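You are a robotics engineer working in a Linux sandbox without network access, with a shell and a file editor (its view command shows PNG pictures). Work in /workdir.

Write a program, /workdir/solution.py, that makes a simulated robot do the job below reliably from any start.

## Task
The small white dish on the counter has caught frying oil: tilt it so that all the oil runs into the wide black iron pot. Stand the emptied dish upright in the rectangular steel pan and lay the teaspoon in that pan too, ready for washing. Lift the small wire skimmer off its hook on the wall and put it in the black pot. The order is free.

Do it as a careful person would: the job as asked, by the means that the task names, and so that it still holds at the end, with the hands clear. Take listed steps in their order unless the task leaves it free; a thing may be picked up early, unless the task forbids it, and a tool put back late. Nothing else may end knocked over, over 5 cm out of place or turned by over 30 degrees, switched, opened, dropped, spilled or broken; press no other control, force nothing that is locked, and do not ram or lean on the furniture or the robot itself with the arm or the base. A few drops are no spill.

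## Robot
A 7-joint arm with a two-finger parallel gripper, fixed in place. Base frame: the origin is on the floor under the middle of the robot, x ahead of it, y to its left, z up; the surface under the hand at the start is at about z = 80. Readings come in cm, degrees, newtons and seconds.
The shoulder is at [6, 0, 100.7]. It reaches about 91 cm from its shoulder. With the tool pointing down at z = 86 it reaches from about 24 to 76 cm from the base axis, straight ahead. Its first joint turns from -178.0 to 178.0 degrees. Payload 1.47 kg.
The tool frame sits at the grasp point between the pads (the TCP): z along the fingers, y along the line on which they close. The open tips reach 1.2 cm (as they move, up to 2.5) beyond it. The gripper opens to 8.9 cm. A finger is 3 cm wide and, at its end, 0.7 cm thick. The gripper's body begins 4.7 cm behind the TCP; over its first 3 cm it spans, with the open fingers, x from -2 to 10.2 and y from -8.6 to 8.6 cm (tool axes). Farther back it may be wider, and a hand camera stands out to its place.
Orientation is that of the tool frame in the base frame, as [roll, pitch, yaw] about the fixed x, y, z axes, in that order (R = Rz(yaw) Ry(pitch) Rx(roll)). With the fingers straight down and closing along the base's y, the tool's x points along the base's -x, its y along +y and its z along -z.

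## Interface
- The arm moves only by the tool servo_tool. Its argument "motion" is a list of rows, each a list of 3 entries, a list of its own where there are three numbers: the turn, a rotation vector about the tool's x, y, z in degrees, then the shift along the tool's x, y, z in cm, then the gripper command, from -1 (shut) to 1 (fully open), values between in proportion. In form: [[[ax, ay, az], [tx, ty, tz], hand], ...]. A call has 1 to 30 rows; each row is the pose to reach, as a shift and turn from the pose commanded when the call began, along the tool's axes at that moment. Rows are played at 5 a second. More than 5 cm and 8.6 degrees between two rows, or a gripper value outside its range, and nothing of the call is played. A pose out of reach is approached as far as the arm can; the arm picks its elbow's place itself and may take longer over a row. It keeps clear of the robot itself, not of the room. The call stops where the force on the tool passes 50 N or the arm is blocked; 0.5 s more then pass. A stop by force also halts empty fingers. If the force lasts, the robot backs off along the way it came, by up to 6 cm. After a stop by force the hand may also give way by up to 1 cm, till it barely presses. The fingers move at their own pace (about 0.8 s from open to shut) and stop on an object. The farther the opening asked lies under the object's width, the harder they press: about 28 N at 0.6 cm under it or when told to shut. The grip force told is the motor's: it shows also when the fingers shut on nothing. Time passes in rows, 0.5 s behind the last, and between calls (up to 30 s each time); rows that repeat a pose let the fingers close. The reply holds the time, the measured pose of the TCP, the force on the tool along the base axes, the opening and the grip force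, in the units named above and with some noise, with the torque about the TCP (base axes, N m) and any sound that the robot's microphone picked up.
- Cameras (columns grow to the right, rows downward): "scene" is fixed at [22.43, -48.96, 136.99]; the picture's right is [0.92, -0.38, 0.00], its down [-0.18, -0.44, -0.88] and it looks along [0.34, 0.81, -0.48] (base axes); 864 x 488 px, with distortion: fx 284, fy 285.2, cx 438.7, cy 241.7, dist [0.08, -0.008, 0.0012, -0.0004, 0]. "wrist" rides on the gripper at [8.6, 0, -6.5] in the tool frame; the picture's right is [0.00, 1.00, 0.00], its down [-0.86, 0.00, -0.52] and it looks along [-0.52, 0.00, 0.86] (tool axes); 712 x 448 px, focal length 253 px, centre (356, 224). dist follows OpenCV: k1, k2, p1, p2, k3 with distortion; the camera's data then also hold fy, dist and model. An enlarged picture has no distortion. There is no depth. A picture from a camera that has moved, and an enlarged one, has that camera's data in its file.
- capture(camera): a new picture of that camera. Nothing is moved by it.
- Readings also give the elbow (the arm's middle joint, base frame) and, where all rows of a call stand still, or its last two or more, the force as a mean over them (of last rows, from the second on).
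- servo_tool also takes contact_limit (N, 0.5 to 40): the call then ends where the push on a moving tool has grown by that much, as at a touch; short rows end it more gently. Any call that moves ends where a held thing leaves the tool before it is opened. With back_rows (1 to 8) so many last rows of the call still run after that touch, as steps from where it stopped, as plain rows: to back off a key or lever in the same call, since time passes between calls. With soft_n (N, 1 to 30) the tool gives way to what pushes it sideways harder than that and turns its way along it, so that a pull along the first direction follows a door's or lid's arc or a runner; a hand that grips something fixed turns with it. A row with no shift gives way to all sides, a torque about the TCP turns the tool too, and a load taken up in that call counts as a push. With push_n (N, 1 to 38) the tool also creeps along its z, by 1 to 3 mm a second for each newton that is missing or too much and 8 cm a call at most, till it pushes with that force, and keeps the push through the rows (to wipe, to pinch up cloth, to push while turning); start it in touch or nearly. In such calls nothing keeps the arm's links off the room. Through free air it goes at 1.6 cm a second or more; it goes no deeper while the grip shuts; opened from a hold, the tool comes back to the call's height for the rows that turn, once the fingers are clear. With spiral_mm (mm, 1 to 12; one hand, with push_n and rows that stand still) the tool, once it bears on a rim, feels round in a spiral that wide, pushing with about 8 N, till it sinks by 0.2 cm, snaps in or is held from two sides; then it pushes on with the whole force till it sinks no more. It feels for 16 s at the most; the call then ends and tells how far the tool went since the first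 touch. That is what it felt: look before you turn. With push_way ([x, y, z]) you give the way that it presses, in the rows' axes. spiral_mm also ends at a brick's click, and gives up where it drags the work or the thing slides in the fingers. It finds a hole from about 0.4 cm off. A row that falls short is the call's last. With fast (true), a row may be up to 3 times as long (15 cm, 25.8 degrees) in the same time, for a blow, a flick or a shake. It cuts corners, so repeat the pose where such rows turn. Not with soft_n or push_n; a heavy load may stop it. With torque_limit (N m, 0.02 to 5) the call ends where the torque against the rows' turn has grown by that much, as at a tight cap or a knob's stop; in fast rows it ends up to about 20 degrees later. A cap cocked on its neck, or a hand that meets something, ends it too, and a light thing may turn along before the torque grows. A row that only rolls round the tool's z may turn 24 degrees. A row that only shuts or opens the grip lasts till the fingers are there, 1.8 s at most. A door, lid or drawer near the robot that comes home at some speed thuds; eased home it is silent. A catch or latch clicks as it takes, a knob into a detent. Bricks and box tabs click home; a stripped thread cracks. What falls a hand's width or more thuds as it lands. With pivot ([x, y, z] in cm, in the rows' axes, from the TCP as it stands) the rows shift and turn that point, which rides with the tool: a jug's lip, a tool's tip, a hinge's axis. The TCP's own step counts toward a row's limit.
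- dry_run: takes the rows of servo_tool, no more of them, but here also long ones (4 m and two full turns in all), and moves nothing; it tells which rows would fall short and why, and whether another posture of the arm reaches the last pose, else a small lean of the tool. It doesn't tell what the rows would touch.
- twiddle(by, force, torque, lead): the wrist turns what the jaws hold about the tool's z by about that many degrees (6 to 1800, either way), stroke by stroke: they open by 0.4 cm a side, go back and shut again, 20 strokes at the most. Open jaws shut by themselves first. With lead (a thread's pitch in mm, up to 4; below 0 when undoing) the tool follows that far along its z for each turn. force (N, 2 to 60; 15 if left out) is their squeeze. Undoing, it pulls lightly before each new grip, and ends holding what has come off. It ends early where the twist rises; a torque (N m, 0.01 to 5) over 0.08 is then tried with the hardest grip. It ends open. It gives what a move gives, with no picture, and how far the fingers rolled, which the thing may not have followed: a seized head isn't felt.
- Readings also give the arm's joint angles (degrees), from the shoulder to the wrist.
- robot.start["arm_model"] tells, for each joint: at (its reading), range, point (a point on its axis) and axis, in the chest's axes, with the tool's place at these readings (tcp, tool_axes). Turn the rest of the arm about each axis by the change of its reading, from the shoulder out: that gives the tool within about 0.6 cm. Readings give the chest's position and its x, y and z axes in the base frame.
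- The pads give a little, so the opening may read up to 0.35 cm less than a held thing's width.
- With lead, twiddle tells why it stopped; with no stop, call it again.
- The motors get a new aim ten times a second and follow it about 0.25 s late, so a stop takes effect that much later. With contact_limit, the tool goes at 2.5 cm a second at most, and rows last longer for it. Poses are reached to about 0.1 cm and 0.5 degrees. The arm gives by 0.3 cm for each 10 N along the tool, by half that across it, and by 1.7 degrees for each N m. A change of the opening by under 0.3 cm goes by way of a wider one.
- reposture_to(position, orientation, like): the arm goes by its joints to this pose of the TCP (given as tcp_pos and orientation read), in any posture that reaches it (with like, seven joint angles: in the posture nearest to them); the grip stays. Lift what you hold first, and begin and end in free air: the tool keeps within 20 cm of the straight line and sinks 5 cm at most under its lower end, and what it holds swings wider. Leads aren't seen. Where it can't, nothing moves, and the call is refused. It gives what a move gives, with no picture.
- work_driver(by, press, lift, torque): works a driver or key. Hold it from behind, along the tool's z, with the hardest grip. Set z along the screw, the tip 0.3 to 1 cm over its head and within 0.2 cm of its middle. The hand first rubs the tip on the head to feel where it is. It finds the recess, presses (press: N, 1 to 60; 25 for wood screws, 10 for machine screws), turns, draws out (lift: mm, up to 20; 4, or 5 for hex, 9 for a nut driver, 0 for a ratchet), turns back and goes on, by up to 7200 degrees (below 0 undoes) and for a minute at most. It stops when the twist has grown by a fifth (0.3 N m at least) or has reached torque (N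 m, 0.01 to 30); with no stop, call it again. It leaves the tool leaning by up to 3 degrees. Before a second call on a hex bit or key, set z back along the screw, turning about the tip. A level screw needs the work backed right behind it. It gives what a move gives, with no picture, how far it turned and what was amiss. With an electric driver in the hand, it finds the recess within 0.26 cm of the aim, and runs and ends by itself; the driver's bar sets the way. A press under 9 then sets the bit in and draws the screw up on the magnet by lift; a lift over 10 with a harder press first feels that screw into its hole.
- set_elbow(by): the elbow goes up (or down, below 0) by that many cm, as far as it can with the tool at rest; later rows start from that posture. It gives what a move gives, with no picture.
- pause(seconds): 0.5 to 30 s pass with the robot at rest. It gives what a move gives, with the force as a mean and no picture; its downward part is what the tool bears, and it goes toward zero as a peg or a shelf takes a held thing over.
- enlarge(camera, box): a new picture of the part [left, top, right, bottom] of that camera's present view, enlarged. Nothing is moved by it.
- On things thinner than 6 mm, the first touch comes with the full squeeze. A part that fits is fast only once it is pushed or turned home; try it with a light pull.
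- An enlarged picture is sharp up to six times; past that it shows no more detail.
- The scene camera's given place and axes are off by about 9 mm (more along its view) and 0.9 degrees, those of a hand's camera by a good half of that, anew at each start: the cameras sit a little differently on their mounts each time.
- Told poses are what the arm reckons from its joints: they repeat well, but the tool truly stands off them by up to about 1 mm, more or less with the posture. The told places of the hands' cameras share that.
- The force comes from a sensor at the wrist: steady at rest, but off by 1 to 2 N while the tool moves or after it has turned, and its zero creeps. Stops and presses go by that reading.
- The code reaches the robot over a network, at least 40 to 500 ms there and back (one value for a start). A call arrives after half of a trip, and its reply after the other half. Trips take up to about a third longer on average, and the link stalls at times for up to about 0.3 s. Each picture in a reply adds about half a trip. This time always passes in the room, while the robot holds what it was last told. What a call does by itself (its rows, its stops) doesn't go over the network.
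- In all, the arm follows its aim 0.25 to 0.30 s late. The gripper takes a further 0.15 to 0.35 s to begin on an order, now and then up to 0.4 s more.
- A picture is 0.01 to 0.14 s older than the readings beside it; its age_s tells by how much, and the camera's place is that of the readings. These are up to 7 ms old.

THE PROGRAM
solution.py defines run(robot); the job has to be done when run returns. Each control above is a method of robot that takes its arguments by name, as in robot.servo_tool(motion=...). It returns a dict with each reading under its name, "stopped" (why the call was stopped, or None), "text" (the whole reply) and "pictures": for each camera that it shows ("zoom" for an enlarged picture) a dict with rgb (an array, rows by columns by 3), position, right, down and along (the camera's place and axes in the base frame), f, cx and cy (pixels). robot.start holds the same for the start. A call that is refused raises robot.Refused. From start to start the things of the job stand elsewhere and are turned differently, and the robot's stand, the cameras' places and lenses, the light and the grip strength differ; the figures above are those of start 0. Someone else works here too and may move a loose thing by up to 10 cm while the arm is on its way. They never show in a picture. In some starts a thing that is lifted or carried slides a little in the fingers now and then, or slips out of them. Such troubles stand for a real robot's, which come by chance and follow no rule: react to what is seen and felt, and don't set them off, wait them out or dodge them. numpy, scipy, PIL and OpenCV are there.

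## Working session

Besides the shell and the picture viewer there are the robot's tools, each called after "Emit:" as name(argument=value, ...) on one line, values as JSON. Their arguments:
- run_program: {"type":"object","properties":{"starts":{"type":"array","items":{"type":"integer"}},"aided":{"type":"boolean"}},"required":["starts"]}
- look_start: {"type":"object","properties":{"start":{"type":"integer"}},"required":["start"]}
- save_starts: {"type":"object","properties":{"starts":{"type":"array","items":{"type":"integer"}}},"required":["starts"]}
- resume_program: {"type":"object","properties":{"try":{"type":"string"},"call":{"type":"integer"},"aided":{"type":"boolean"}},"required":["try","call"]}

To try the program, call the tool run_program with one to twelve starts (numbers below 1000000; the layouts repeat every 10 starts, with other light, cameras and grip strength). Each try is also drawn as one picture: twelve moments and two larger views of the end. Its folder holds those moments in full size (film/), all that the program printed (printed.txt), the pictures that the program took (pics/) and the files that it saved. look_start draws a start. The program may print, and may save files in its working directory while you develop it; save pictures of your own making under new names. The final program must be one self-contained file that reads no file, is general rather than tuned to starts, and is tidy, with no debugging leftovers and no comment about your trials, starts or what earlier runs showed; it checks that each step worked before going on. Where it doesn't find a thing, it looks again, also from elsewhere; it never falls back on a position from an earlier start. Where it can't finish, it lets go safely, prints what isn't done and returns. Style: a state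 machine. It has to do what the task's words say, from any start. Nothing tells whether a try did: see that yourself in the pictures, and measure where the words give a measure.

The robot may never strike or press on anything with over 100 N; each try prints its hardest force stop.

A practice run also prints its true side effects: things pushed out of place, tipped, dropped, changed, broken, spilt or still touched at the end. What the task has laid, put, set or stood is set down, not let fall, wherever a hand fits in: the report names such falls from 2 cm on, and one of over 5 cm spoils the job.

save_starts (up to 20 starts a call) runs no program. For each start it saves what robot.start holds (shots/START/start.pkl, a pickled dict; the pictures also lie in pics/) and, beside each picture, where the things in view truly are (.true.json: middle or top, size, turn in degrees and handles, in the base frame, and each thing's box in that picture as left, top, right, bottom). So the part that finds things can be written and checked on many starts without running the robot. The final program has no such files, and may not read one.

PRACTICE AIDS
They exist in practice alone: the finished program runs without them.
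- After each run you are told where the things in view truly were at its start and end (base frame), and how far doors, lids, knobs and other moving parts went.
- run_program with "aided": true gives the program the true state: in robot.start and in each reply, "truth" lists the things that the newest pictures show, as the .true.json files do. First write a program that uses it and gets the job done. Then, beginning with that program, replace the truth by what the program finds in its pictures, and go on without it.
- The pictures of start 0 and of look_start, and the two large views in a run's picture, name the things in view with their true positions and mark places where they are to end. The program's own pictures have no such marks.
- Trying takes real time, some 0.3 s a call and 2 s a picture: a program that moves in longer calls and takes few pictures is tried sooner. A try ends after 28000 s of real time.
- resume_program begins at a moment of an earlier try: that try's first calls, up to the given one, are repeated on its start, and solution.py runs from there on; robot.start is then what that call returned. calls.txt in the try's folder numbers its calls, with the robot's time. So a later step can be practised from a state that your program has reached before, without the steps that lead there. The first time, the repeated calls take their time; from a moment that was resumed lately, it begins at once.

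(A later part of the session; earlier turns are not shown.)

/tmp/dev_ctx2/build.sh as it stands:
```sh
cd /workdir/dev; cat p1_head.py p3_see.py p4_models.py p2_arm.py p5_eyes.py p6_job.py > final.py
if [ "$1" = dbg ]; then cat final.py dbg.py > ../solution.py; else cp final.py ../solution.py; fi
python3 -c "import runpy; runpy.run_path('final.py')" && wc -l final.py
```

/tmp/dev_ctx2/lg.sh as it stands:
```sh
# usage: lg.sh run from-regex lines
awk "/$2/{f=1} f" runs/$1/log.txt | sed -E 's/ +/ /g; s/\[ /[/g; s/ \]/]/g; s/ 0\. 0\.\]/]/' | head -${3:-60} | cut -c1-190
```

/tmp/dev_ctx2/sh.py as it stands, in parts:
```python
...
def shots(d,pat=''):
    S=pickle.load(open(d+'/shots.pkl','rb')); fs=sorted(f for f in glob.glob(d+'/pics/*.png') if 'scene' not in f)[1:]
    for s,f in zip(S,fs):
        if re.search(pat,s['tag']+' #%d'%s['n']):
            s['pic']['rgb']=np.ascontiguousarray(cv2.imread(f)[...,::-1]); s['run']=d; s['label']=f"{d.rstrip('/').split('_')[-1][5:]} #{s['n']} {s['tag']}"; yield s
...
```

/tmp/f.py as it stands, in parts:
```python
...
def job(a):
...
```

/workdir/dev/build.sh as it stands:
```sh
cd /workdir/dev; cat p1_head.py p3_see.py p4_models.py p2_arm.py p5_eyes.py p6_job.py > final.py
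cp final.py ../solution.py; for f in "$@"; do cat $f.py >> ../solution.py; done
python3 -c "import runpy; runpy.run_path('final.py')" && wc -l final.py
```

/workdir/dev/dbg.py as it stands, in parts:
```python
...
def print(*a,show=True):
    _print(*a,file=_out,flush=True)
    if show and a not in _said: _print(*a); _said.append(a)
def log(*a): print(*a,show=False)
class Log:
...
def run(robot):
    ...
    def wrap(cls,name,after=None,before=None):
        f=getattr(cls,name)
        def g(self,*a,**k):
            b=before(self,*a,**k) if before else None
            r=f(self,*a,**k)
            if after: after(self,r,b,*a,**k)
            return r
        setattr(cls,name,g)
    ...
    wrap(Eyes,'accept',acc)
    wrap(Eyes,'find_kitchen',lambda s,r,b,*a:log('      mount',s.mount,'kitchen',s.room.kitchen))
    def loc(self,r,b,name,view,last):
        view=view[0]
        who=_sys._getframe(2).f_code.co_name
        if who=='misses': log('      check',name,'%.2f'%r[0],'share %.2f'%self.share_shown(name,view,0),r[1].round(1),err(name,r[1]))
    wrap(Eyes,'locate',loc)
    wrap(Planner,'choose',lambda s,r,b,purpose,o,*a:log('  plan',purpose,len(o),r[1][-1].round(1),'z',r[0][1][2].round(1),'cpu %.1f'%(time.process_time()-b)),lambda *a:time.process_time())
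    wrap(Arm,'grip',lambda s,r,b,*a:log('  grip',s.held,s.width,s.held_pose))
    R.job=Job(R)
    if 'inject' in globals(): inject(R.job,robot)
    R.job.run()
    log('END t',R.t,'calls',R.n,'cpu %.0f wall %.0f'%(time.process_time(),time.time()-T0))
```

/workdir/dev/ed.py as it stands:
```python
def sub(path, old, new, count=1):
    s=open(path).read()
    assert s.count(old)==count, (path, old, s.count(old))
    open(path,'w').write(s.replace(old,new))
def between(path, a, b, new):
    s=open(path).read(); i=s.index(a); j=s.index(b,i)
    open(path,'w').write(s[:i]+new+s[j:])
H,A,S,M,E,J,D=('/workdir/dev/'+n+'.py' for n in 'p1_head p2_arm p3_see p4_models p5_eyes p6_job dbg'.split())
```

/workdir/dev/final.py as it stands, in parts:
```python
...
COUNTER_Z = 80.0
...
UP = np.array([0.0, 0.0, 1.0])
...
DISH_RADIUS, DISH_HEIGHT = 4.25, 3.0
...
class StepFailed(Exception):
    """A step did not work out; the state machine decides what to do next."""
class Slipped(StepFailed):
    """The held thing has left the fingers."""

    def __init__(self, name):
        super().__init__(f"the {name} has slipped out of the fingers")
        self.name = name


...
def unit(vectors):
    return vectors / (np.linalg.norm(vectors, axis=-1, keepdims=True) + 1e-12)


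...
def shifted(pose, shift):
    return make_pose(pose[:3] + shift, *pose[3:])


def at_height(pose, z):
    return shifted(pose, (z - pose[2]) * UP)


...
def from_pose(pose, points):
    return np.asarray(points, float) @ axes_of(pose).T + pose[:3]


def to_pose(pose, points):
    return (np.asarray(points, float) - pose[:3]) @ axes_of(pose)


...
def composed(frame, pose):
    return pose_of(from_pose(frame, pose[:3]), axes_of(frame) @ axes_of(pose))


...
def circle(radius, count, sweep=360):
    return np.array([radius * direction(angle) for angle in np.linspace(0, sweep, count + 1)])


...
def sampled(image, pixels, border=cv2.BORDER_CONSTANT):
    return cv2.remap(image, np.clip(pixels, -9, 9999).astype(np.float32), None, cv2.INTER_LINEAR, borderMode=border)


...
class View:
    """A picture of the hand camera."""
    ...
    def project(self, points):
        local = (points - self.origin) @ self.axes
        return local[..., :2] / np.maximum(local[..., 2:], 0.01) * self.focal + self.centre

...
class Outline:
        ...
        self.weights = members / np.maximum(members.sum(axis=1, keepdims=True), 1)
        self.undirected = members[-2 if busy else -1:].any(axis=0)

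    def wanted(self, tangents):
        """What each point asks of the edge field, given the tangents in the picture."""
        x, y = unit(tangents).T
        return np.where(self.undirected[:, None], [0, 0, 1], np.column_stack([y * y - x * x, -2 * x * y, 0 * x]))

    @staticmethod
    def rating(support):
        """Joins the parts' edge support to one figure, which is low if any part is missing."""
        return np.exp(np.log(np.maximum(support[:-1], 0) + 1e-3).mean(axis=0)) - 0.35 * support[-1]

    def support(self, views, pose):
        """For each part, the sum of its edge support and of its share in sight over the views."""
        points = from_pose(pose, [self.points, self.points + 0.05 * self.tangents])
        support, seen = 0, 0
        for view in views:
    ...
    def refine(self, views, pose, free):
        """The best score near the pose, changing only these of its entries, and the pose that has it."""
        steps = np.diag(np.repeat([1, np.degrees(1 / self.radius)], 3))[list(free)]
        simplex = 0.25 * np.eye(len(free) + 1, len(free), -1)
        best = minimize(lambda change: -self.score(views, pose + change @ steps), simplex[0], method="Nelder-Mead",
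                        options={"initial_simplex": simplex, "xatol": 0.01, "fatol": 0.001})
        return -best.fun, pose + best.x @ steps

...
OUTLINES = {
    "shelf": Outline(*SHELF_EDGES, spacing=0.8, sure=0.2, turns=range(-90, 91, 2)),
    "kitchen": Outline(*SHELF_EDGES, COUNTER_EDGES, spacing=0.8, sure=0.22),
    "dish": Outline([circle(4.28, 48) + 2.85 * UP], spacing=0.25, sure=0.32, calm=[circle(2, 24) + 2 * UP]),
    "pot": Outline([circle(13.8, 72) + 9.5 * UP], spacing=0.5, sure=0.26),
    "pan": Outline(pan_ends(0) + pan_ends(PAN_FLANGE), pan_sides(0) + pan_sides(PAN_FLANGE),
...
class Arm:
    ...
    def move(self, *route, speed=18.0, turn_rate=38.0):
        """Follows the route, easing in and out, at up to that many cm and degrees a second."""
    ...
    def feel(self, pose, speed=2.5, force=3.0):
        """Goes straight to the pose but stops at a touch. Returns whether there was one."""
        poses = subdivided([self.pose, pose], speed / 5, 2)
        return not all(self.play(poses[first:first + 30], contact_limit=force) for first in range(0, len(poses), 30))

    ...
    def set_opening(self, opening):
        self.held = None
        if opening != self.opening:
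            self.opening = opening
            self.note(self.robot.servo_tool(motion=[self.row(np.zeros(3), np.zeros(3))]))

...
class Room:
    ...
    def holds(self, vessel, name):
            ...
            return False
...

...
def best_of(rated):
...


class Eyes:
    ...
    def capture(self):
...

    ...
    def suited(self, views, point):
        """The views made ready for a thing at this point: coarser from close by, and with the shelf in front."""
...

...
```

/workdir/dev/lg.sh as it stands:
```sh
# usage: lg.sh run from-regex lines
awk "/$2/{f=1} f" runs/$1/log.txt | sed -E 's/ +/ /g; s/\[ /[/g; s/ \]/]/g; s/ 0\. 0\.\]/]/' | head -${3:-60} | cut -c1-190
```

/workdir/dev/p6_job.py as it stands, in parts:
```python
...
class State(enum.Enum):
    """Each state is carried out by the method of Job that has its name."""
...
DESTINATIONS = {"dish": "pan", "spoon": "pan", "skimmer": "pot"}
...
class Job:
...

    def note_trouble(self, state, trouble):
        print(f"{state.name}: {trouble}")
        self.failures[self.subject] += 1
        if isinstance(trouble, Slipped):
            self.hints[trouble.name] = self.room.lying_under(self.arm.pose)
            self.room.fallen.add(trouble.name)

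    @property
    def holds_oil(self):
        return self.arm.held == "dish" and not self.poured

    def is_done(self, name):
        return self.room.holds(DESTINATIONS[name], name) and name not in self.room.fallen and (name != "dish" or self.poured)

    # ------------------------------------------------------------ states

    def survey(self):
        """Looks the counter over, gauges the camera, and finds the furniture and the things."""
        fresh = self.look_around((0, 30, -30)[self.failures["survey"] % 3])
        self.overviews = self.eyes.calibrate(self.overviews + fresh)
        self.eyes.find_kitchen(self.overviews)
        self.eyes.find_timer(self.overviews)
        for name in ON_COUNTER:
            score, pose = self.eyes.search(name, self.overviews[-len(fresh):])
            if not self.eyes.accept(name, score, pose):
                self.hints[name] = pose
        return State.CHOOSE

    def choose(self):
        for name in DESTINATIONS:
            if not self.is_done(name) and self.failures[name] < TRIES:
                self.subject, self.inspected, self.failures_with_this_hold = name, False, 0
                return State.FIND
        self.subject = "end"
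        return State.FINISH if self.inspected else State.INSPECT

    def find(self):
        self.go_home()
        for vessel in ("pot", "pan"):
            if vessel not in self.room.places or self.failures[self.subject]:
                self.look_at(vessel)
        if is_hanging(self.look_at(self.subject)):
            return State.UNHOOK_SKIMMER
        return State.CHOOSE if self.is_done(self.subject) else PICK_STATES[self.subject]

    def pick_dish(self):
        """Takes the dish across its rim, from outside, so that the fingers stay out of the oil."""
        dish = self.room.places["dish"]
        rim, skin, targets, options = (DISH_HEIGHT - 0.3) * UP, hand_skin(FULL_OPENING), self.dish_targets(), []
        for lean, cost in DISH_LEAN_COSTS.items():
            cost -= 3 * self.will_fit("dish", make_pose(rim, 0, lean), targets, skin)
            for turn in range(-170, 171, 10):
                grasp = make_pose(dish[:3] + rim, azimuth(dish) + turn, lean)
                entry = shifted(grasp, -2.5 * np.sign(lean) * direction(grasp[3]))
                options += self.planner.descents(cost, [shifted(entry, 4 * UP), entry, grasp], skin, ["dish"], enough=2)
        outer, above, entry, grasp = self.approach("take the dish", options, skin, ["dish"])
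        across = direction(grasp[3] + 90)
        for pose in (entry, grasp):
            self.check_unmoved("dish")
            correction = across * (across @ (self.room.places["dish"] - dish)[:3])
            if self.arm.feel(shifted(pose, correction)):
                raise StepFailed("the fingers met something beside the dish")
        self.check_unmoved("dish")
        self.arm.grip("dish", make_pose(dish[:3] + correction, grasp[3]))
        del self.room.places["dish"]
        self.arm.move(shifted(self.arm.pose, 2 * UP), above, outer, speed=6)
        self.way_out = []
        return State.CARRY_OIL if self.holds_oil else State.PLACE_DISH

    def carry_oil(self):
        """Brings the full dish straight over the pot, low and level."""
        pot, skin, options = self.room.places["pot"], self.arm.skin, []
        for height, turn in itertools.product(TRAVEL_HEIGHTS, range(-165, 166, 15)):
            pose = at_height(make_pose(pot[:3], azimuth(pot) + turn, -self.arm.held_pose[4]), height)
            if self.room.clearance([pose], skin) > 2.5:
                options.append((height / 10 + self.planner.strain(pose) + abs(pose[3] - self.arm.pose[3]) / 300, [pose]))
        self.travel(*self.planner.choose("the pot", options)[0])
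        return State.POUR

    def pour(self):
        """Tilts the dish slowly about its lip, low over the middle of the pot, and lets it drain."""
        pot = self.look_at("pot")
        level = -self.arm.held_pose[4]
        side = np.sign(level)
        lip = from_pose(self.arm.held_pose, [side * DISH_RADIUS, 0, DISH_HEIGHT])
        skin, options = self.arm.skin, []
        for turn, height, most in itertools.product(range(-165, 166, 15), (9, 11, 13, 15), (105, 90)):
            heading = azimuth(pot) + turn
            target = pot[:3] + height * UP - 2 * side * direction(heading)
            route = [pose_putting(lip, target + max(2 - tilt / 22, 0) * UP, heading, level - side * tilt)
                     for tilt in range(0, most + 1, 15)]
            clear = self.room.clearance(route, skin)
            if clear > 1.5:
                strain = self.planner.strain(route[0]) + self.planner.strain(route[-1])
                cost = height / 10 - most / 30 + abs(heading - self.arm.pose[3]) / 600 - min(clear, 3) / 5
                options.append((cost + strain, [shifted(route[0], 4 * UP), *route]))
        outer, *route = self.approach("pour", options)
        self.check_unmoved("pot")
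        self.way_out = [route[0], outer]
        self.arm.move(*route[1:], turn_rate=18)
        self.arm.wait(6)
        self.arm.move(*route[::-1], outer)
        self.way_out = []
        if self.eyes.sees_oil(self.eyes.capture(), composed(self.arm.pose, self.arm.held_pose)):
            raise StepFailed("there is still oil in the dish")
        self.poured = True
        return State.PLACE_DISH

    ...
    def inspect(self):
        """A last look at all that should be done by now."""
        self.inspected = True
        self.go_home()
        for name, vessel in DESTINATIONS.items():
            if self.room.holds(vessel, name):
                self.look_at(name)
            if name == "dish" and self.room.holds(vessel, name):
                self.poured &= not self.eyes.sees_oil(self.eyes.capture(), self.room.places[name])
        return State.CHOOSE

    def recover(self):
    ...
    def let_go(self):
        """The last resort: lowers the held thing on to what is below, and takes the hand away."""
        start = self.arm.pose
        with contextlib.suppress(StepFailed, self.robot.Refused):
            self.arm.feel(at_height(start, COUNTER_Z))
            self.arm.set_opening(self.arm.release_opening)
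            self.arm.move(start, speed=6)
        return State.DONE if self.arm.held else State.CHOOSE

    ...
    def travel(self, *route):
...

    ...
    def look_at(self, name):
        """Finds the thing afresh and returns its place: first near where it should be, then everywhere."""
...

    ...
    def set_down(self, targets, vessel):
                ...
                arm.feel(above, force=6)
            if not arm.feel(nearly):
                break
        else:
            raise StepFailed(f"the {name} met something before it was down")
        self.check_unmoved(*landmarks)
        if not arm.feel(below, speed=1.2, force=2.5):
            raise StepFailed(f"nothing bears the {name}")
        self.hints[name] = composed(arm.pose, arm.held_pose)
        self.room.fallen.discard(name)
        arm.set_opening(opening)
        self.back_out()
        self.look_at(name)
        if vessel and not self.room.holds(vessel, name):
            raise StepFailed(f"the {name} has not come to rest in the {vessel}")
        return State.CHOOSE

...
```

View /tmp/m.png

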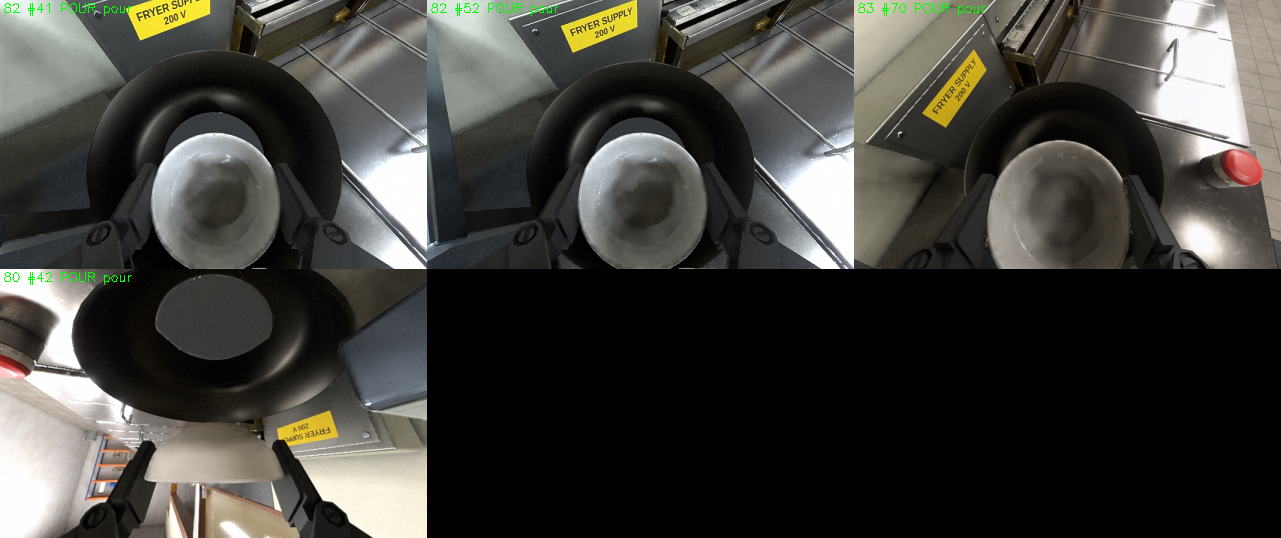

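```bash
cd /workdir; cat dev/sh.py | head -30; cat > /tmp/a.py <<'E'
import pickle,sys,glob,numpy as np,cv2
sys.path.insert(0,'dev')
from final import *
np.set_printoptions(precision=2,suppress=True,linewidth=200)
def load(run,s):
    f=glob.glob(f"{run}/pics/{s['n']:03d}_wrist*.png")
    return dict(s['pic'],rgb=cv2.imread(f[0])[...,::-1].copy()) if f else None
print(glob.glob('runs/015_start70/pics/*')[:4])
E
python3 /tmp/a.py
```

```text
import sys,pickle,cv2,numpy as np,re,glob,os
sys.path.insert(0,'/workdir/dev')
from lib import show
def shots(d,pat=''):
    S=pickle.load(open(d+'/shots.pkl','rb')); fs=sorted(f for f in glob.glob(d+'/pics/*.png') if 'scene' not in f)[1:]
    for s,f in zip(S,fs):
        if re.search(pat,s['tag']+' #%d'%s['n']):
            s['pic']['rgb']=np.ascontiguousarray(cv2.imread(f)[...,::-1]); s['run']=d; s['label']=f"{d.rstrip('/').split('_')[-1][5:]} #{s['n']} {s['tag']}"; yield s
if __name__=='__main__':
    if os.path.exists('/tmp/m.png'): os.remove('/tmp/m.png')
    pat=sys.argv[1]; sc=float(sys.argv[2]); nc=int(sys.argv[3]); ims=[]
    for d in sys.argv[4:]:
        for s in shots(d,pat):
            im=cv2.resize(s['pic']['rgb'],None,fx=sc,fy=sc,interpolation=cv2.INTER_AREA)
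            cv2.putText(im,s['label'],(3,12),0,.42,(0,255,0)); ims.append(im)
    show(ims,nc)
['runs/015_start70/pics/173_wrist.png', 'runs/015_start70/pics/125_wrist.png', 'runs/015_start70/pics/101_wrist.png', 'runs/015_start70/pics/158_wrist.png']
```

```bash
cd /workdir; cat > /tmp/a.py <<'E'
import pickle,sys,glob,numpy as np,cv2,collections
sys.path.insert(0,'dev')
from final import *
from sh import shots
np.set_printoptions(precision=2,suppress=True,linewidth=200)
def yel(view,dish):
    def yellowness(points):
        red, green, blue = sampled(view.rgb, view.project(from_pose(dish, points[None])))[0].T + 5.0
        return np.median(1 - 2 * blue / (red + green))
    bottom = np.vstack([circle(radius, 24) for radius in (0.5, 1, 1.5)]) + UP
    return (yellowness(bottom) - yellowness(circle(4, 48) + 2.9 * UP)) if unit(to_pose(dish, view.origin))[2] > 0.7 else None
Y=collections.defaultdict(list); Z=collections.defaultdict(list)
for run in sorted(glob.glob('runs/01[2-7]_*')):
    first=True
    for s in shots(run,'POUR|PICK_DISH|INSPECT inspect'):
        v=View(s['pic'],s['mount'],s['blockers'][:2],0.5)
        if s['held']=='dish':
            d=composed(s['pose'],s['held_pose']); kind='empty' if 'POUR pour' in s['tag'] else 'full' if first else None
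            first=False
            if kind:
                sc,p=best_of(OUTLINES['dish'].refine([v],shifted(d,-drop*UP),(0,1,2)) for drop in (0,.5,1,1.5))
                t=[t for t in s['truth'] if t['name']=='dip dish']
                Z[round(-s['held_pose'][4])].append((d[2]-p[2],sc,d[2]+1.5-t[0]['centre'][2] if t else np.nan,s['label']))
        elif 'dish' in s['places']: d=s['places']['dish']; kind='end' if 'INSPECT' in s['tag'] else None
        if kind and yel(v,d) is not None: Y[kind].append(yel(v,d))
for k,v in Y.items(): print(k,np.sort(v))
for k,v in Z.items():
    a=np.array([x[:3] for x in v]); print(k,len(v),'sag',np.percentile(a[:,0],[0,10,50,90,100]),'score',np.percentile(a[:,1],[0,50]),'true',np.nanpercentile(a[:,2],[0,50,100]))
    for x in v:
        if abs(x[0])>.4: print('    ',np.array(x[:3]),x[3])
E
python3 /tmp/a.py
```

```text
full [0.09 0.12 0.13 0.13 0.14 0.15 0.15 0.17 0.18 0.18 0.19 0.19 0.2  0.22 0.22 0.22 0.24 0.24 0.25 0.26 0.26 0.26 0.27 0.29 0.29 0.29 0.3  0.33 0.39 0.4  0.44 0.46 0.48 0.53]
empty [-0.03 -0.02 -0.02 -0.01 -0.01 -0.   -0.    0.    0.    0.    0.01  0.01  0.01  0.01  0.01  0.02  0.02  0.02  0.03  0.03  0.03  0.03  0.03  0.03  0.03  0.03  0.04  0.04  0.04  0.04  0.04  0.07  0.11
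  0.12  0.13]
end [-0.02 -0.01  0.    0.    0.    0.    0.    0.    0.01  0.01  0.01  0.01  0.01  0.02  0.02  0.02  0.02  0.02  0.02  0.02  0.02  0.02  0.02  0.02  0.02  0.03  0.03  0.03  0.03  0.03  0.03  0.03  0.04
  0.04  0.04  0.05  0.05  0.05  0.06  0.06]
30 49 sag [-0.2  -0.04  0.09  0.25  0.57] score [0.42 0.54] true [-0.1  0.   0.4]
     [0.5 0.5 0.3] 56 #47 POUR pour
     [0.57 0.56 0.4 ] 71 #41 POUR pour
42 7 sag [-0.06 -0.06 -0.    0.13  0.19] score [0.44 0.52] true [-0.14  0.    0.06]
-20 4 sag [-0.26 -0.2  -0.06  0.09  0.15] score [0.39 0.41] true [-0.13 -0.01  0.2 ]
-28 6 sag [-0.05 -0.05 -0.02  1.15  1.18] score [0.27 0.31] true [-0.03  0.    0.1 ]
     [1.11 0.32 0.1 ] 79 #33 POUR look_near
     [1.18 0.29 0.1 ] 79 #42 POUR pour
18 2 sag [0.05 0.05 0.05 0.05 0.06] score [0.59 0.61] true [0.1 0.1 0.1]
54 11 sag [0.01 0.03 0.07 0.18 0.44] score [0.4  0.51] true [-0.1  0.   0.3]
     [0.44 0.4  0.3 ] 83 #41 POUR pour
-36 7 sag [-0.57 -0.38 -0.17 -0.13 -0.11] score [0.15 0.26] true [0.  0.  0.1]
     [-0.57  0.2   0.  ] 80 #42 POUR pour
```

```bash
cd /workdir/dev; cat > /tmp/e.py <<'E'
import sys; sys.path.insert(0,'/workdir/dev')
from ed import *
sub(J,'''        """Brings the full dish straight over the pot, low and level."""''','''        """Brings the full dish straight over the pot, low and level, if it is seen to sit firmly in the fingers."""''')
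sub(J,'''        self.travel(*self.planner.choose("the pot", options)[0])
''','''        way, _ = self.planner.choose("the pot", options)
        if self.eyes.dish_has_sunk():
            self.lower_and_release()
            raise Slipped("dish")
        self.travel(*way)
''')
sub(J,'''        """The last resort: lowers the held thing on to what is below, and takes the hand away."""
        start = self.arm.pose
        with contextlib.suppress(StepFailed, self.robot.Refused):
            self.arm.feel(at_height(start, COUNTER_Z))
            self.arm.set_opening(self.arm.release_opening)
            self.arm.move(start, speed=6)
''','''        """The last resort for a thing that can be brought nowhere."""
        self.lower_and_release()
''')
sub(J,'''        return State.CHOOSE


def run(robot):''','''        return State.CHOOSE

    def lower_and_release(self):
        """Lowers the held thing on to what is below, and takes the hand away."""
        start = self.arm.pose
        with contextlib.suppress(StepFailed, self.robot.Refused):
            self.arm.feel(at_height(start, COUNTER_Z))
            self.arm.set_opening(self.arm.release_opening)
            self.arm.move(start, speed=6)


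def run(robot):''')
sub(J,'[shifted(entry, 4 * UP), entry, grasp]','[shifted(entry, 3.5 * UP), entry, grasp]')
sub(E,'''    @staticmethod
    def sees_oil''','''    def dish_has_sunk(self):
        """Whether the held dish's rim is seen lower in the fingers than where they took it."""
        dish, view = self.arm.load_pose, self.capture()
        views = self.suited([dataclasses.replace(view, blockers=view.blockers[:2])], dish)
        score, seen = best_of(OUTLINES["dish"].refine(views, shifted(dish, -drop * UP), (0, 1, 2)) for drop in (0, 0.7, 1.4))
        edge_on = unit(view.origin - dish[:3] - DISH_HEIGHT * UP)[2] < 0.2
        return not edge_on and score > OUTLINES["dish"].sure and seen[2] < dish[2] - 0.7

    @staticmethod
    def sees_oil''')
sub(A,'''    @property
    def skin(self):''','''    @property
    def load_pose(self):
        return composed(self.pose, self.held_pose)

    @property
    def skin(self):''')
sub(J,'composed(self.arm.pose, self.arm.held_pose)','self.arm.load_pose')
sub(J,'composed(arm.pose, arm.held_pose)','arm.load_pose')
sub(H,'''    """The held thing has left the fingers."""''','''    """The fingers have lost their hold on a thing."""''')
sub(H,'has slipped out of the fingers','has slipped')
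sub(J,'''        return State.FINISH if self.inspected else State.INSPECT''','''        return State.FINISH if self.inspected or self.failures["end"] > 2 else State.INSPECT''')
sub(J,'''        for name, vessel in DESTINATIONS.items():
            if self.room.holds(vessel, name):
                self.look_at(name)
            if name == "dish" and self.room.holds(vessel, name):
                self.poured &= not self.eyes.sees_oil(self.eyes.capture(), self.room.places[name])
        return State.CHOOSE
''','''        for name in filter(self.is_done, DESTINATIONS):
            place = self.look_at(name)
            if name == "dish" and self.eyes.sees_oil(self.eyes.capture(), place):
                self.poured = False
            if not self.is_done(name):
                raise StepFailed(f"the {name} is not as it should be left")
        return State.CHOOSE
''')
E
python3 /tmp/e.py; bash build.sh dbg; cd ..;  bash dev/lg.sh 017_start83 'PICK_SKIMMER: the skimmer is not' 50 | grep -v -E "review|pic #|get a view|== (CHOOSE|RECOVER)" | tail -22
```

```text
1460 final.py
PICK_SKIMMER: the skimmer is not where it was
== FIND # 178 t 365.0 cpu 53 [-18. 5. 32. 128. -3. 48. 150.]
 look_near pot 0.56 ok [60.6 -12.5 80. 0.1] err [0.11 0.03]
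 look_near pan 0.56 ok [37.7 24.6 80. -1.2] err [0.14 -0.01]
 plan see the wall 2 [55.2 0.1 129.3 0.1 100. 0.] z 129.3 cpu 0.1
 <genexpr> skimmer 0.16 NO [80. 15. 114. 0.1 90. 0.] err [30.75 4.8]
 plan see the wall 2 [55. 11.9 129.3 13.7 100. 0.] z 129.3 cpu 0.1
 <genexpr> skimmer 0.16 NO [86. 27.2 119.4 0.1 90. 0.] err [36.77 16.96]
 plan see the wall 2 [55. -11.8 129.3 -13.5 100. 0.] z 129.3 cpu 0.1
 <genexpr> skimmer 0.13 NO [85.4 23.1 119.8 0.1 90. 0.] err [36.21 12.92]
 look_near skimmer 0.46 ok [49.3 10.2 80.5 46.6 1.7 0.] err [0.06 0.]
```

```bash
cd /workdir/dev; python3 - <<'E'
from ed import *
sub(J,'or self.failures[self.subject]:\n                self.look_at(vessel)','or self.failures.total():\n                self.look_at(vessel)')
sub(D,"    wrap(Arm,'grip'","    wrap(Eyes,'dish_has_sunk',lambda s,r,b:log('  sunk',r))\n    wrap(Arm,'grip'")
E
cat > inj4.py <<'E'

def inject(job,robot):
    f=job.pick_dish; n=[0]
    def g():
        n[0]+=1
        if n[0]==1: job.room.places['dish']=shifted(job.room.places['dish'],.9*UP)
        return f()
    job.pick_dish=g
E
bash build.sh dbg inj4
```

```text
1460 final.py
```

Emit:
run_program(starts=[84,87,88,91], aided=true)

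```text
start 84: the program ran to its end; ended at 429 s after 191 calls; force stops 0; side effects: none; picture: runs/018_start84/film.png
truly, at the start (base frame, cm): dip dish middle [47.0, 10.0, 81.5], turned -90.0 degrees; iron pot middle [60.5, -7.5, 84.8], turned 0.0 degrees; steel pan middle [34.8, 30.2, 82.0], turned 39.0 degrees; teaspoon middle [30.2, 2.9, 80.7], turned -170.0 degrees; small skimmer middle [84.1, 15.0, 130.6], turned -90.0 degrees; dial middle [32.0, -16.0, 84.8], turned to 0.0 degrees (shut 0.0, open 355.0)
truly, at the end (base frame, cm): dip dish middle [38.8, 33.4, 81.9], turned -76.0 degrees; iron pot middle [53.6, -8.0, 84.8], turned 2.0 degrees; steel pan middle [34.8, 30.2, 82.0], turned 40.0 degrees; teaspoon middle [31.7, 28.1, 81.1], turned -104.0 degrees; small skimmer middle [54.1, -7.8, 84.6], turned -88.0 degrees; dial middle [32.0, -16.0, 84.8], turned to 0.0 degrees (shut 0.0, open 355.0); kitchen timer middle [32.0, -16.0, 81.7], turned -90.0 degrees
truly, parts that move: dial turns from 0 (shut) to 355 (open) degrees: 0 at the start, 0 to 0 on the way, 0 at the end; left fryer power button slides from 0 (shut) to 4 (open) mm: -0 at the start, -0 to -0 on the way, -0 at the end; left fryer thermostat turns from 0 (shut) to 270 (open) degrees: 0 at the start, 0 to 0 on the way, 0 at the end
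CARRY_OIL: the dish has slipped
The job is done.

start 87: the program ran to its end; ended at 369 s after 192 calls; force stops 0; side effects: none; picture: runs/018_start87/film.png
truly, at the start (base frame, cm): dip dish middle [52.0, 5.0, 81.5], turned -90.0 degrees; iron pot middle [65.5, -12.5, 84.8], turned 0.0 degrees; steel pan middle [46.7, 23.9, 82.0], turned 0.0 degrees; teaspoon middle [34.2, -1.8, 80.7], turned 179.0 degrees; small skimmer middle [89.1, 10.0, 130.6], turned -90.0 degrees; dial middle [37.0, -21.0, 84.8], turned to 0.0 degrees (shut 0.0, open 355.0)
truly, at the end (base frame, cm): dip dish middle [52.0, 24.1, 81.9], turned 25.0 degrees; iron pot middle [59.4, -11.3, 84.8], turned 0.0 degrees; steel pan middle [46.7, 23.9, 82.0], turned 0.0 degrees; teaspoon middle [42.7, 23.8, 81.1], turned -145.0 degrees; small skimmer middle [60.1, -11.3, 84.7], turned -90.0 degrees; dial middle [37.0, -21.0, 84.8], turned to 0.0 degrees (shut 0.0, open 355.0)
truly, parts that move: dial turns from 0 (shut) to 355 (open) degrees: 0 at the start, 0 to 0 on the way, 0 at the end; left fryer power button slides from 0 (shut) to 4 (open) mm: -0 at the start, -0 to -0 on the way, -0 at the end
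CARRY_OIL: the dish has slipped
The job is done.

start 88: the program ran to its end; ended at 352 s after 188 calls; force stops 0; side effects: none; picture: runs/018_start88/film.png
truly, at the start (base frame, cm): dip dish middle [47.0, 15.0, 81.5], turned -90.0 degrees; iron pot middle [60.5, -2.5, 84.8], turned 0.0 degrees; steel pan middle [35.0, 32.1, 82.0], turned -171.0 degrees; teaspoon middle [31.6, 9.8, 80.7], turned -147.0 degrees; small skimmer middle [84.1, 20.0, 130.6], turned -90.0 degrees; dial middle [32.0, -11.0, 84.8], turned to 0.0 degrees (shut 0.0, open 355.0)
truly, at the end (base frame, cm): dip dish middle [40.3, 33.0, 81.9], turned -38.0 degrees; iron pot middle [60.5, -2.5, 84.8], turned 0.0 degrees; steel pan middle [35.0, 32.1, 82.0], turned -171.0 degrees; teaspoon middle [31.2, 31.4, 81.1], turned -134.0 degrees; small skimmer middle [61.2, -2.5, 84.7], turned -90.0 degrees; dial middle [32.0, -11.0, 84.8], turned to 0.0 degrees (shut 0.0, open 355.0); kitchen timer middle [32.0, -11.0, 81.7], turned -90.0 degrees
truly, parts that move: dial turns from 0 (shut) to 355 (open) degrees: 0 at the start, 0 to 0 on the way, 0 at the end
CARRY_OIL: the dish has slipped
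The job is done.

start 91: the program ran to its end; ended at 402 s after 185 calls; force stops 0; side effects: none; picture: runs/018_start91/film.png
truly, at the start (base frame, cm): dip dish middle [35.3, -0.8, 81.5], turned 5.0 degrees; iron pot middle [62.2, -4.7, 84.8], turned 156.0 degrees; steel pan middle [51.8, 31.2, 82.0], turned 90.0 degrees; teaspoon middle [26.0, 21.9, 80.7], turned -70.0 degrees; small skimmer middle [84.1, 15.0, 130.6], turned -90.0 degrees; dial middle [32.0, -16.0, 84.8], turned to 0.0 degrees (shut 0.0, open 355.0)
truly, at the end (base frame, cm): dip dish middle [51.7, 26.1, 81.9], turned -172.0 degrees; iron pot middle [62.2, -4.7, 84.8], turned 156.0 degrees; steel pan middle [51.8, 31.2, 82.0], turned 90.0 degrees; teaspoon middle [51.8, 35.7, 81.1], turned -48.0 degrees; small skimmer middle [63.0, -4.4, 84.9], turned -89.0 degrees; dial middle [32.0, -16.0, 84.8], turned to 0.0 degrees (shut 0.0, open 355.0); kitchen timer middle [32.0, -16.0, 81.7], turned -90.0 degrees
truly, parts that move: dial turns from 0 (shut) to 355 (open) degrees: 0 at the start, 0 to 0 on the way, 0 at the end; left fryer power button slides from 0 (shut) to 4 (open) mm: -0 at the start, -0 to -0 on the way, -0 at the end
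PICK_DISH: the dish has slipped
The job is done.
```

```bash
cd /workdir; for s in 84 91; do bash dev/lg.sh 018_start$s '== PICK_DISH' 52 | grep -v -E "review|check |pic #|get a view|== (CHOOSE|RECOVER)" | head -24; echo; done
```

```text
== PICK_DISH # 18 t 49.7 cpu 16 [5. -40. 13. 148. 5. 57. 15.]
 plan take the dish 118 [46.9 10. 83.6 -26.3 30. 0.] z 95.0 cpu 0.6
 # 21 servo_tool MOVED pot [60.5 -7.5 84.8] [53.6 -8. 84.8] 2.0 0 tcp [44.65, 11.09, 87.11] 60.3
 grip dish 8.47 [-1.35 0. -2.34 -0. -30. 0.]
 # 29 in hand dish [-1.06 0.01 -1.93] tilt 1 at [44.7 11.1 84.8] w 8.47 t 74.0
== CARRY_OIL # 29 t 74.0 cpu 18 [-31. -22. 55. 157. -16. 17. 67.]
 plan the pot 92 [60.5 -7.5 95. -22.9 30. 0.] z 95.0 cpu 0.2
 sunk True
 # 32 servo_tool stopped in row 9: the force on the tool [44.73, 11.07, 83.68] 8.47 [0.3, 0.0, -0.1] []
CARRY_OIL: the dish has slipped
== FIND # 34 t 82.2 cpu 19 [-31. -22. 55. 157. -17. 18. 67.]
 look_near pot 0.49 ok [53.4 -8. 80. -0.] err [-0.21 -0.01]
 look_near pot 0.53 ok [53.5 -8. 80. -0.] err [-0.11 -0.02]
 look_near pan 0.61 ok [34.7 30.2 80. 39.6] err [-0.08 -0.02]
 look_near dish 0.64 ok [44.6 10.9 80. -26.3] err [-0.13 -0.06]
 look_near dish 0.65 ok [44.6 10.9 80. -26.3] err [-0.11 -0.06]
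== PICK_DISH # 51 t 112.3 cpu 23 [8. -47. -39. 154. 14. 61. -90.]
 plan take the dish 75 [44.6 10.9 82.7 -24.2 30. 0.] z 95.0 cpu 1.1
 grip dish 8.45 [-1.35 0. -2.34 0. -30. -0.]

== PICK_DISH # 18 t 46.5 cpu 16 [2. -69. -17. 159. -8. 76. -34.]
 plan take the dish 196 [35.2 -0.8 83.6 108.4 30. 0.] z 95.0 cpu 0.9
 grip dish 8.28 [-1.35 0. -2.34 0. -30. 0.]
 # 29 servo_tool stopped in row 8: the held thing left th [35.94, -2.81, 86.76] 1.03 [-0.2, -0.4, 0.1] []
 # 29 in hand dish [-0.69 0.17 -5.69] tilt 0 at [35.1 -0.7 81.5] w 1.03 t 70.1
PICK_DISH: the dish has slipped
== FIND # 31 t 73.2 cpu 19 [57. -40. -77. 145. -14. 64. -110.]
 look_near pot 0.56 ok [62.1 -4.6 80. -0.1] err [-0.11 0.08]
 look_near pan 0.69 ok [51.8 31.2 80. 89.4] err [0.04 -0.02]
 look_near dish 0.60 ok [35. -0.7 80. -0.1] err [-0.07 0.03]
 look_near dish 0.68 ok [35.1 -0.7 80. -0.1] err [-0.04 -0.03]
== PICK_DISH # 46 t 99.3 cpu 23 [-3. -92. -56. 157. -23. 87. -62.]
 plan take the dish 189 [35.1 -0.7 82.7 138.6 30. 0.] z 95.0 cpu 1.2
 grip dish 8.35 [-1.35 0. -2.34 -0. -30. -0.]
 # 57 in hand dish [-0.66 -0.06 -1.03] tilt 0 at [37. -2.3 85.] w 8.35 t 123.9
== CARRY_OIL # 57 t 123.9 cpu 26 [82. -69. -84. 132. -41. 89. -108.]
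 plan the pot 92 [62.1 -4.6 95. 100.3 30. 0.] z 95.0 cpu 0.2
 sunk False
== POUR # 60 t 130.1 cpu 27 [115. -62. -96. 83. -32. 85. -86.]
 look_near pot 0.56 ok [62. -4.6 80. -0.1] err [-0.19 0.11]
 plan pour 61 [63. -6.7 95.2 115.3 -60. 0.] z 96.7 cpu 2.4
```

```bash
cd /workdir; bash dev/build.sh; python3 - <<'E'
import ast,re,collections
s=open('solution.py').read(); t=ast.parse(s)
words=collections.Counter(re.findall(r'\w+',s))
names=set()
for n in ast.walk(t):
    if isinstance(n,(ast.FunctionDef,ast.ClassDef)): names.add(n.name)
    if isinstance(n,ast.Name) and isinstance(n.ctx,ast.Store): names.add(n.id)
    if isinstance(n,ast.Attribute) and isinstance(n.ctx,ast.Store): names.add(n.attr)
    if isinstance(n,ast.alias): names.add(n.asname or n.name)
print('once:',[n for n in names if words[n]<2 and n.upper() not in words])
for f in ast.walk(t):
    if isinstance(f,ast.FunctionDef):
        st={n.id for n in ast.walk(f) if isinstance(n,ast.Name) and isinstance(n.ctx,ast.Store)}|{a.arg for a in f.args.args}
        ld={n.id for n in ast.walk(f) if isinstance(n,ast.Name) and isinstance(n.ctx,ast.Load)}
        if st-ld-{'_','self'}: print(f.name,st-ld-{'_','self'})
print(max(map(len,s.split('\n'))), [i+1 for i,l in enumerate(s.split('\n')) if len(l)>130])
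print(re.findall(r'.*(?:open\(|pickle|truth|print\().*',s))
E
cmp solution.py dev/final.py && echo same
```

```text
1460 final.py
once: ['__post_init__']
unhook_skimmer {'near'}
132 [1362, 1427]
['        print("Not done: " + "; ".join(missing) if missing else "The job is done.")', '        print(f"{state.name}: {trouble}")']
same
```

Emit:
run_program(starts=[100,101,102,103,104,105,106,107,108,109])

```text
start 100: the program ran to its end; ended at 305 s after 149 calls; force stops 0; side effects: none; picture: runs/019_start100/film.png
truly, at the start (base frame, cm): dip dish middle [47.0, 20.0, 81.5], turned -90.0 degrees; iron pot middle [60.5, 2.5, 84.8], turned 0.0 degrees; steel pan middle [41.8, 39.0, 82.0], turned -25.0 degrees; teaspoon middle [31.8, 12.1, 80.7], turned -10.0 degrees; small skimmer middle [84.1, 25.0, 130.6], turned -90.0 degrees; dial middle [32.0, -6.0, 84.8], turned to 0.0 degrees (shut 0.0, open 355.0); kitchen timer middle [32.0, -6.0, 81.7], turned -90.0 degrees
truly, at the end (base frame, cm): dip dish middle [47.5, 36.1, 81.9], turned 11.0 degrees; iron pot middle [60.5, 2.5, 84.8], turned 0.0 degrees; steel pan middle [41.8, 39.0, 82.0], turned -25.0 degrees; teaspoon middle [38.6, 40.3, 81.1], turned 119.0 degrees; small skimmer middle [61.1, 2.9, 84.9], turned -75.0 degrees; dial middle [32.0, -6.0, 84.8], turned to 0.0 degrees (shut 0.0, open 355.0); kitchen timer middle [32.0, -6.0, 81.7], turned -90.0 degrees
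truly, parts that move: dial turns from 0 (shut) to 355 (open) degrees: 0 at the start, 0 to 0 on the way, 0 at the end
The job is done.

start 101: the program ran to its end; ended at 323 s after 146 calls; force stops 0; side effects: none; picture: runs/019_start101/film.png
truly, at the start (base frame, cm): dip dish middle [35.3, -0.8, 81.5], turned 5.0 degrees; iron pot middle [62.2, -4.7, 84.8], turned 156.0 degrees; steel pan middle [51.8, 31.2, 82.0], turned 90.0 degrees; teaspoon middle [26.0, 21.9, 80.7], turned -70.0 degrees; small skimmer middle [84.1, 15.0, 130.6], turned -90.0 degrees; dial middle [32.0, -16.0, 84.8], turned to 0.0 degrees (shut 0.0, open 355.0)
truly, at the end (base frame, cm): dip dish middle [51.6, 26.2, 81.9], turned -143.0 degrees; iron pot middle [62.2, -4.7, 84.8], turned 156.0 degrees; steel pan middle [51.8, 31.2, 82.0], turned 90.0 degrees; teaspoon middle [51.4, 35.7, 81.1], turned -54.0 degrees; small skimmer middle [63.1, -4.6, 85.0], turned -90.0 degrees; dial middle [32.0, -16.0, 84.8], turned to 0.0 degrees (shut 0.0, open 355.0); kitchen timer middle [32.0, -16.0, 81.7], turned -90.0 degrees
truly, parts that move: dial turns from 0 (shut) to 355 (open) degrees: 0 at the start, 0 to 0 on the way, 0 at the end; left fryer power button slides from 0 (shut) to 4 (open) mm: -0 at the start, -0 to -0 on the way, -0 at the end
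The job is done.

start 102: the program ran to its end; ended at 304 s after 146 calls; force stops 0; side effects: none; picture: runs/019_start102/film.png
truly, at the start (base frame, cm): dip dish middle [27.2, 7.3, 81.5], turned -126.0 degrees; iron pot middle [60.5, -2.5, 84.8], turned 0.0 degrees; steel pan middle [48.9, 37.6, 82.0], turned -13.0 degrees; teaspoon middle [28.2, 21.7, 80.7], turned 107.0 degrees; small skimmer middle [84.1, 20.0, 130.6], turned -90.0 degrees; dial middle [32.0, -11.0, 84.8], turned to 0.0 degrees (shut 0.0, open 355.0); kitchen timer middle [32.0, -11.0, 81.7], turned -90.0 degrees
truly, at the end (base frame, cm): dip dish middle [43.7, 39.0, 81.9], turned 94.0 degrees; iron pot middle [60.5, -2.5, 84.8], turned 0.0 degrees; steel pan middle [48.9, 37.6, 82.0], turned -13.0 degrees; teaspoon middle [52.3, 36.9, 81.1], turned 125.0 degrees; small skimmer middle [61.1, -2.5, 84.7], turned -90.0 degrees; dial middle [32.0, -11.0, 84.8], turned to 0.0 degrees (shut 0.0, open 355.0); kitchen timer middle [32.0, -11.0, 81.7], turned -90.0 degrees
truly, parts that move: dial turns from 0 (shut) to 355 (open) degrees: 0 at the start, 0 to 0 on the way, 0 at the end
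The job is done.

start 103: the program ran to its end; ended at 542 s after 268 calls; force stops 0; side effects: none; picture: runs/019_start103/film.png
truly, at the start (base frame, cm): dip dish middle [47.0, 5.0, 81.5], turned -90.0 degrees; iron pot middle [60.5, -12.5, 84.8], turned 0.0 degrees; steel pan middle [37.6, 24.6, 82.0], turned -1.0 degrees; teaspoon middle [28.4, -3.9, 80.7], turned 20.0 degrees; small skimmer middle [84.1, 10.0, 130.6], turned -90.0 degrees; dial middle [32.0, -21.0, 84.8], turned to 0.0 degrees (shut 0.0, open 355.0)
truly, at the end (base frame, cm): dip dish middle [42.9, 24.5, 81.9], turned -102.0 degrees; iron pot middle [60.5, -12.5, 84.8], turned 0.0 degrees; steel pan middle [37.6, 24.6, 82.0], turned -1.0 degrees; teaspoon middle [33.7, 24.8, 81.1], turned 140.0 degrees; small skimmer middle [61.3, -12.7, 85.0], turned -105.0 degrees; dial middle [32.0, -21.0, 84.8], turned to 0.0 degrees (shut 0.0, open 355.0)
truly, parts that move: dial turns from 0 (shut) to 355 (open) degrees: 0 at the start, 0 to 0 on the way, 0 at the end; left fryer thermostat turns from 0 (shut) to 270 (open) degrees: 0 at the start, 0 to 0 on the way, 0 at the end; left fryer power button slides from 0 (shut) to 4 (open) mm: -0 at the start, -0 to -0 on the way, -0 at the end
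PLACE_SPOON: the spoon has slipped
PICK_SPOON: the spoon is not where it was
PICK_SPOON: the spoon is not where it was
PICK_SPOON: the spoon is not where it was
The job is done.

start 104: the program ran to its end; ended at 278 s after 146 calls; force stops 0; side effects: none; picture: runs/019_start104/film.png
truly, at the start (base frame, cm): dip dish middle [47.0, 10.0, 81.5], turned -90.0 degrees; iron pot middle [60.5, -7.5, 84.8], turned 0.0 degrees; steel pan middle [34.8, 30.2, 82.0], turned 39.0 degrees; teaspoon middle [30.2, 2.9, 80.7], turned -170.0 degrees; small skimmer middle [84.1, 15.0, 130.6], turned -90.0 degrees; dial middle [32.0, -16.0, 84.8], turned to 0.0 degrees (shut 0.0, open 355.0)
truly, at the end (base frame, cm): dip dish middle [38.9, 33.5, 81.9], turned -74.0 degrees; iron pot middle [60.5, -7.5, 84.8], turned 0.0 degrees; steel pan middle [34.8, 30.2, 82.0], turned 40.0 degrees; teaspoon middle [31.8, 27.8, 81.1], turned -104.0 degrees; small skimmer middle [61.2, -7.3, 84.8], turned -89.0 degrees; dial middle [32.0, -16.0, 84.8], turned to 0.0 degrees (shut 0.0, open 355.0); kitchen timer middle [32.0, -16.0, 81.7], turned -90.0 degrees
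truly, parts that move: dial turns from 0 (shut) to 355 (open) degrees: 0 at the start, 0 to 0 on the way, 0 at the end; left fryer power button slides from 0 (shut) to 4 (open) mm: -0 at the start, -0 to -0 on the way, -0 at the end
The job is done.

start 105: the program ran to its end; ended at 334 s after 146 calls; force stops 0; side effects: none; picture: runs/019_start105/film.png
truly, at the start (base frame, cm): dip dish middle [58.7, 8.4, 81.5], turned 104.0 degrees; iron pot middle [65.5, -12.5, 84.8], turned 0.0 degrees; steel pan middle [49.5, 29.7, 82.0], turned -3.0 degrees; teaspoon middle [33.6, -7.7, 80.7], turned 79.0 degrees; small skimmer middle [89.1, 10.0, 130.6], turned -90.0 degrees
truly, at the end (base frame, cm): dip dish middle [54.6, 29.5, 81.9], turned 125.0 degrees; iron pot middle [65.5, -12.5, 84.8], turned 0.0 degrees; steel pan middle [49.5, 29.7, 82.0], turned -3.0 degrees; teaspoon middle [45.4, 29.9, 81.1], turned 141.0 degrees; small skimmer middle [66.3, -12.7, 85.0], turned -105.0 degrees; dial middle [37.0, -21.0, 84.8], turned to 0.0 degrees (shut 0.0, open 355.0)
truly, parts that move: dial turns from 0 (shut) to 355 (open) degrees: 0 at the start, 0 to 0 on the way, 0 at the end; left fryer power button slides from 0 (shut) to 4 (open) mm: -0 at the start, -0 to -0 on the way, -0 at the end; left fryer thermostat turns from 0 (shut) to 270 (open) degrees: 0 at the start, 0 to 0 on the way, 0 at the end
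The job is done.

start 106: the program ran to its end; ended at 266 s after 146 calls; force stops 0; side effects: none; picture: runs/019_start106/film.png
truly, at the start (base frame, cm): dip dish middle [40.8, -12.8, 81.5], turned 8.0 degrees; iron pot middle [41.0, -44.5, 84.8], turned -45.0 degrees; steel pan middle [51.9, 3.5, 82.0], turned 145.0 degrees; teaspoon middle [29.5, -19.7, 80.7], turned 176.0 degrees; small skimmer middle [73.6, -45.4, 130.6], turned -135.0 degrees
truly, at the end (base frame, cm): dip dish middle [57.0, -0.1, 81.9], turned 18.0 degrees; iron pot middle [41.0, -44.5, 84.8], turned -45.0 degrees; steel pan middle [51.9, 3.5, 82.0], turned 145.0 degrees; teaspoon middle [49.7, 5.3, 81.1], turned -180.0 degrees; small skimmer middle [41.4, -44.9, 84.7], turned -135.0 degrees; dial middle [14.8, -30.4, 84.8], turned to 0.0 degrees (shut 0.0, open 355.0); kitchen timer middle [14.8, -30.4, 81.7], turned -135.0 degrees
truly, parts that move: dial turns from 0 (shut) to 355 (open) degrees: 0 at the start, 0 to 0 on the way, 0 at the end
The job is done.

start 107: the program ran to its end; ended at 324 s after 171 calls; force stops 0; side effects: none; picture: runs/019_start107/film.png
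truly, at the start (base frame, cm): dip dish middle [52.0, 5.0, 81.5], turned -90.0 degrees; iron pot middle [65.5, -12.5, 84.8], turned 0.0 degrees; steel pan middle [46.7, 23.9, 82.0], turned 0.0 degrees; teaspoon middle [34.2, -1.8, 80.7], turned 179.0 degrees; small skimmer middle [89.1, 10.0, 130.6], turned -90.0 degrees; dial middle [37.0, -21.0, 84.8], turned to 0.0 degrees (shut 0.0, open 355.0)
truly, at the end (base frame, cm): dip dish middle [51.9, 23.9, 81.9], turned -96.0 degrees; iron pot middle [65.5, -12.5, 84.8], turned 0.0 degrees; steel pan middle [46.7, 23.9, 82.0], turned 0.0 degrees; teaspoon middle [42.7, 24.1, 81.1], turned -144.0 degrees; small skimmer middle [66.0, -12.6, 84.8], turned -104.0 degrees; dial middle [37.0, -21.0, 84.8], turned to 0.0 degrees (shut 0.0, open 355.0)
truly, parts that move: dial turns from 0 (shut) to 355 (open) degrees: 0 at the start, 0 to 0 on the way, 0 at the end
PICK_SPOON: the spoon is not where it was
The job is done.

start 108: the program ran to its end; ended at 296 s after 146 calls; force stops 0; side effects: none; picture: runs/019_start108/film.png
truly, at the start (base frame, cm): dip dish middle [47.0, 15.0, 81.5], turned -90.0 degrees; iron pot middle [60.5, -2.5, 84.8], turned 0.0 degrees; steel pan middle [35.0, 32.1, 82.0], turned -171.0 degrees; teaspoon middle [31.6, 9.8, 80.7], turned -147.0 degrees; small skimmer middle [84.1, 20.0, 130.6], turned -90.0 degrees; dial middle [32.0, -11.0, 84.8], turned to 0.0 degrees (shut 0.0, open 355.0)
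truly, at the end (base frame, cm): dip dish middle [40.2, 32.9, 81.9], turned -111.0 degrees; iron pot middle [60.5, -2.5, 84.8], turned 0.0 degrees; steel pan middle [35.0, 32.1, 82.0], turned -171.0 degrees; teaspoon middle [31.3, 31.7, 81.1], turned -135.0 degrees; small skimmer middle [61.2, -2.6, 84.8], turned -90.0 degrees; dial middle [32.0, -11.0, 84.8], turned to 0.0 degrees (shut 0.0, open 355.0); kitchen timer middle [32.0, -11.0, 81.7], turned -90.0 degrees
truly, parts that move: dial turns from 0 (shut) to 355 (open) degrees: 0 at the start, 0 to 0 on the way, 0 at the end
The job is done.

start 109: the program ran to its end; ended at 360 s after 195 calls; force stops 0; side effects: none; picture: runs/019_start109/film.png
truly, at the start (base frame, cm): dip dish middle [55.9, 25.4, 81.5], turned -2.0 degrees; iron pot middle [60.5, -7.5, 84.8], turned 0.0 degrees; steel pan middle [35.7, 26.7, 82.0], turned 5.0 degrees; teaspoon middle [36.5, 8.2, 80.7], turned 60.0 degrees; small skimmer middle [84.1, 15.0, 130.6], turned -90.0 degrees; dial middle [32.0, -16.0, 84.8], turned to 0.0 degrees (shut 0.0, open 355.0)
truly, at the end (base frame, cm): dip dish middle [40.7, 27.0, 81.9], turned 70.0 degrees; iron pot middle [60.5, -7.5, 84.8], turned 0.0 degrees; steel pan middle [35.7, 26.7, 82.0], turned 5.0 degrees; teaspoon middle [31.3, 25.9, 81.1], turned 148.0 degrees; small skimmer middle [61.2, -7.4, 84.8], turned -90.0 degrees; dial middle [32.0, -16.0, 84.8], turned to 0.0 degrees (shut 0.0, open 355.0); kitchen timer middle [32.0, -16.0, 81.7], turned -90.0 degrees
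truly, parts that move: dial turns from 0 (shut) to 355 (open) degrees: 0 at the start, 0 to 0 on the way, 0 at the end
PICK_DISH: the dish is not where it was
PICK_DISH: the dish is not where it was
The job is done.
```

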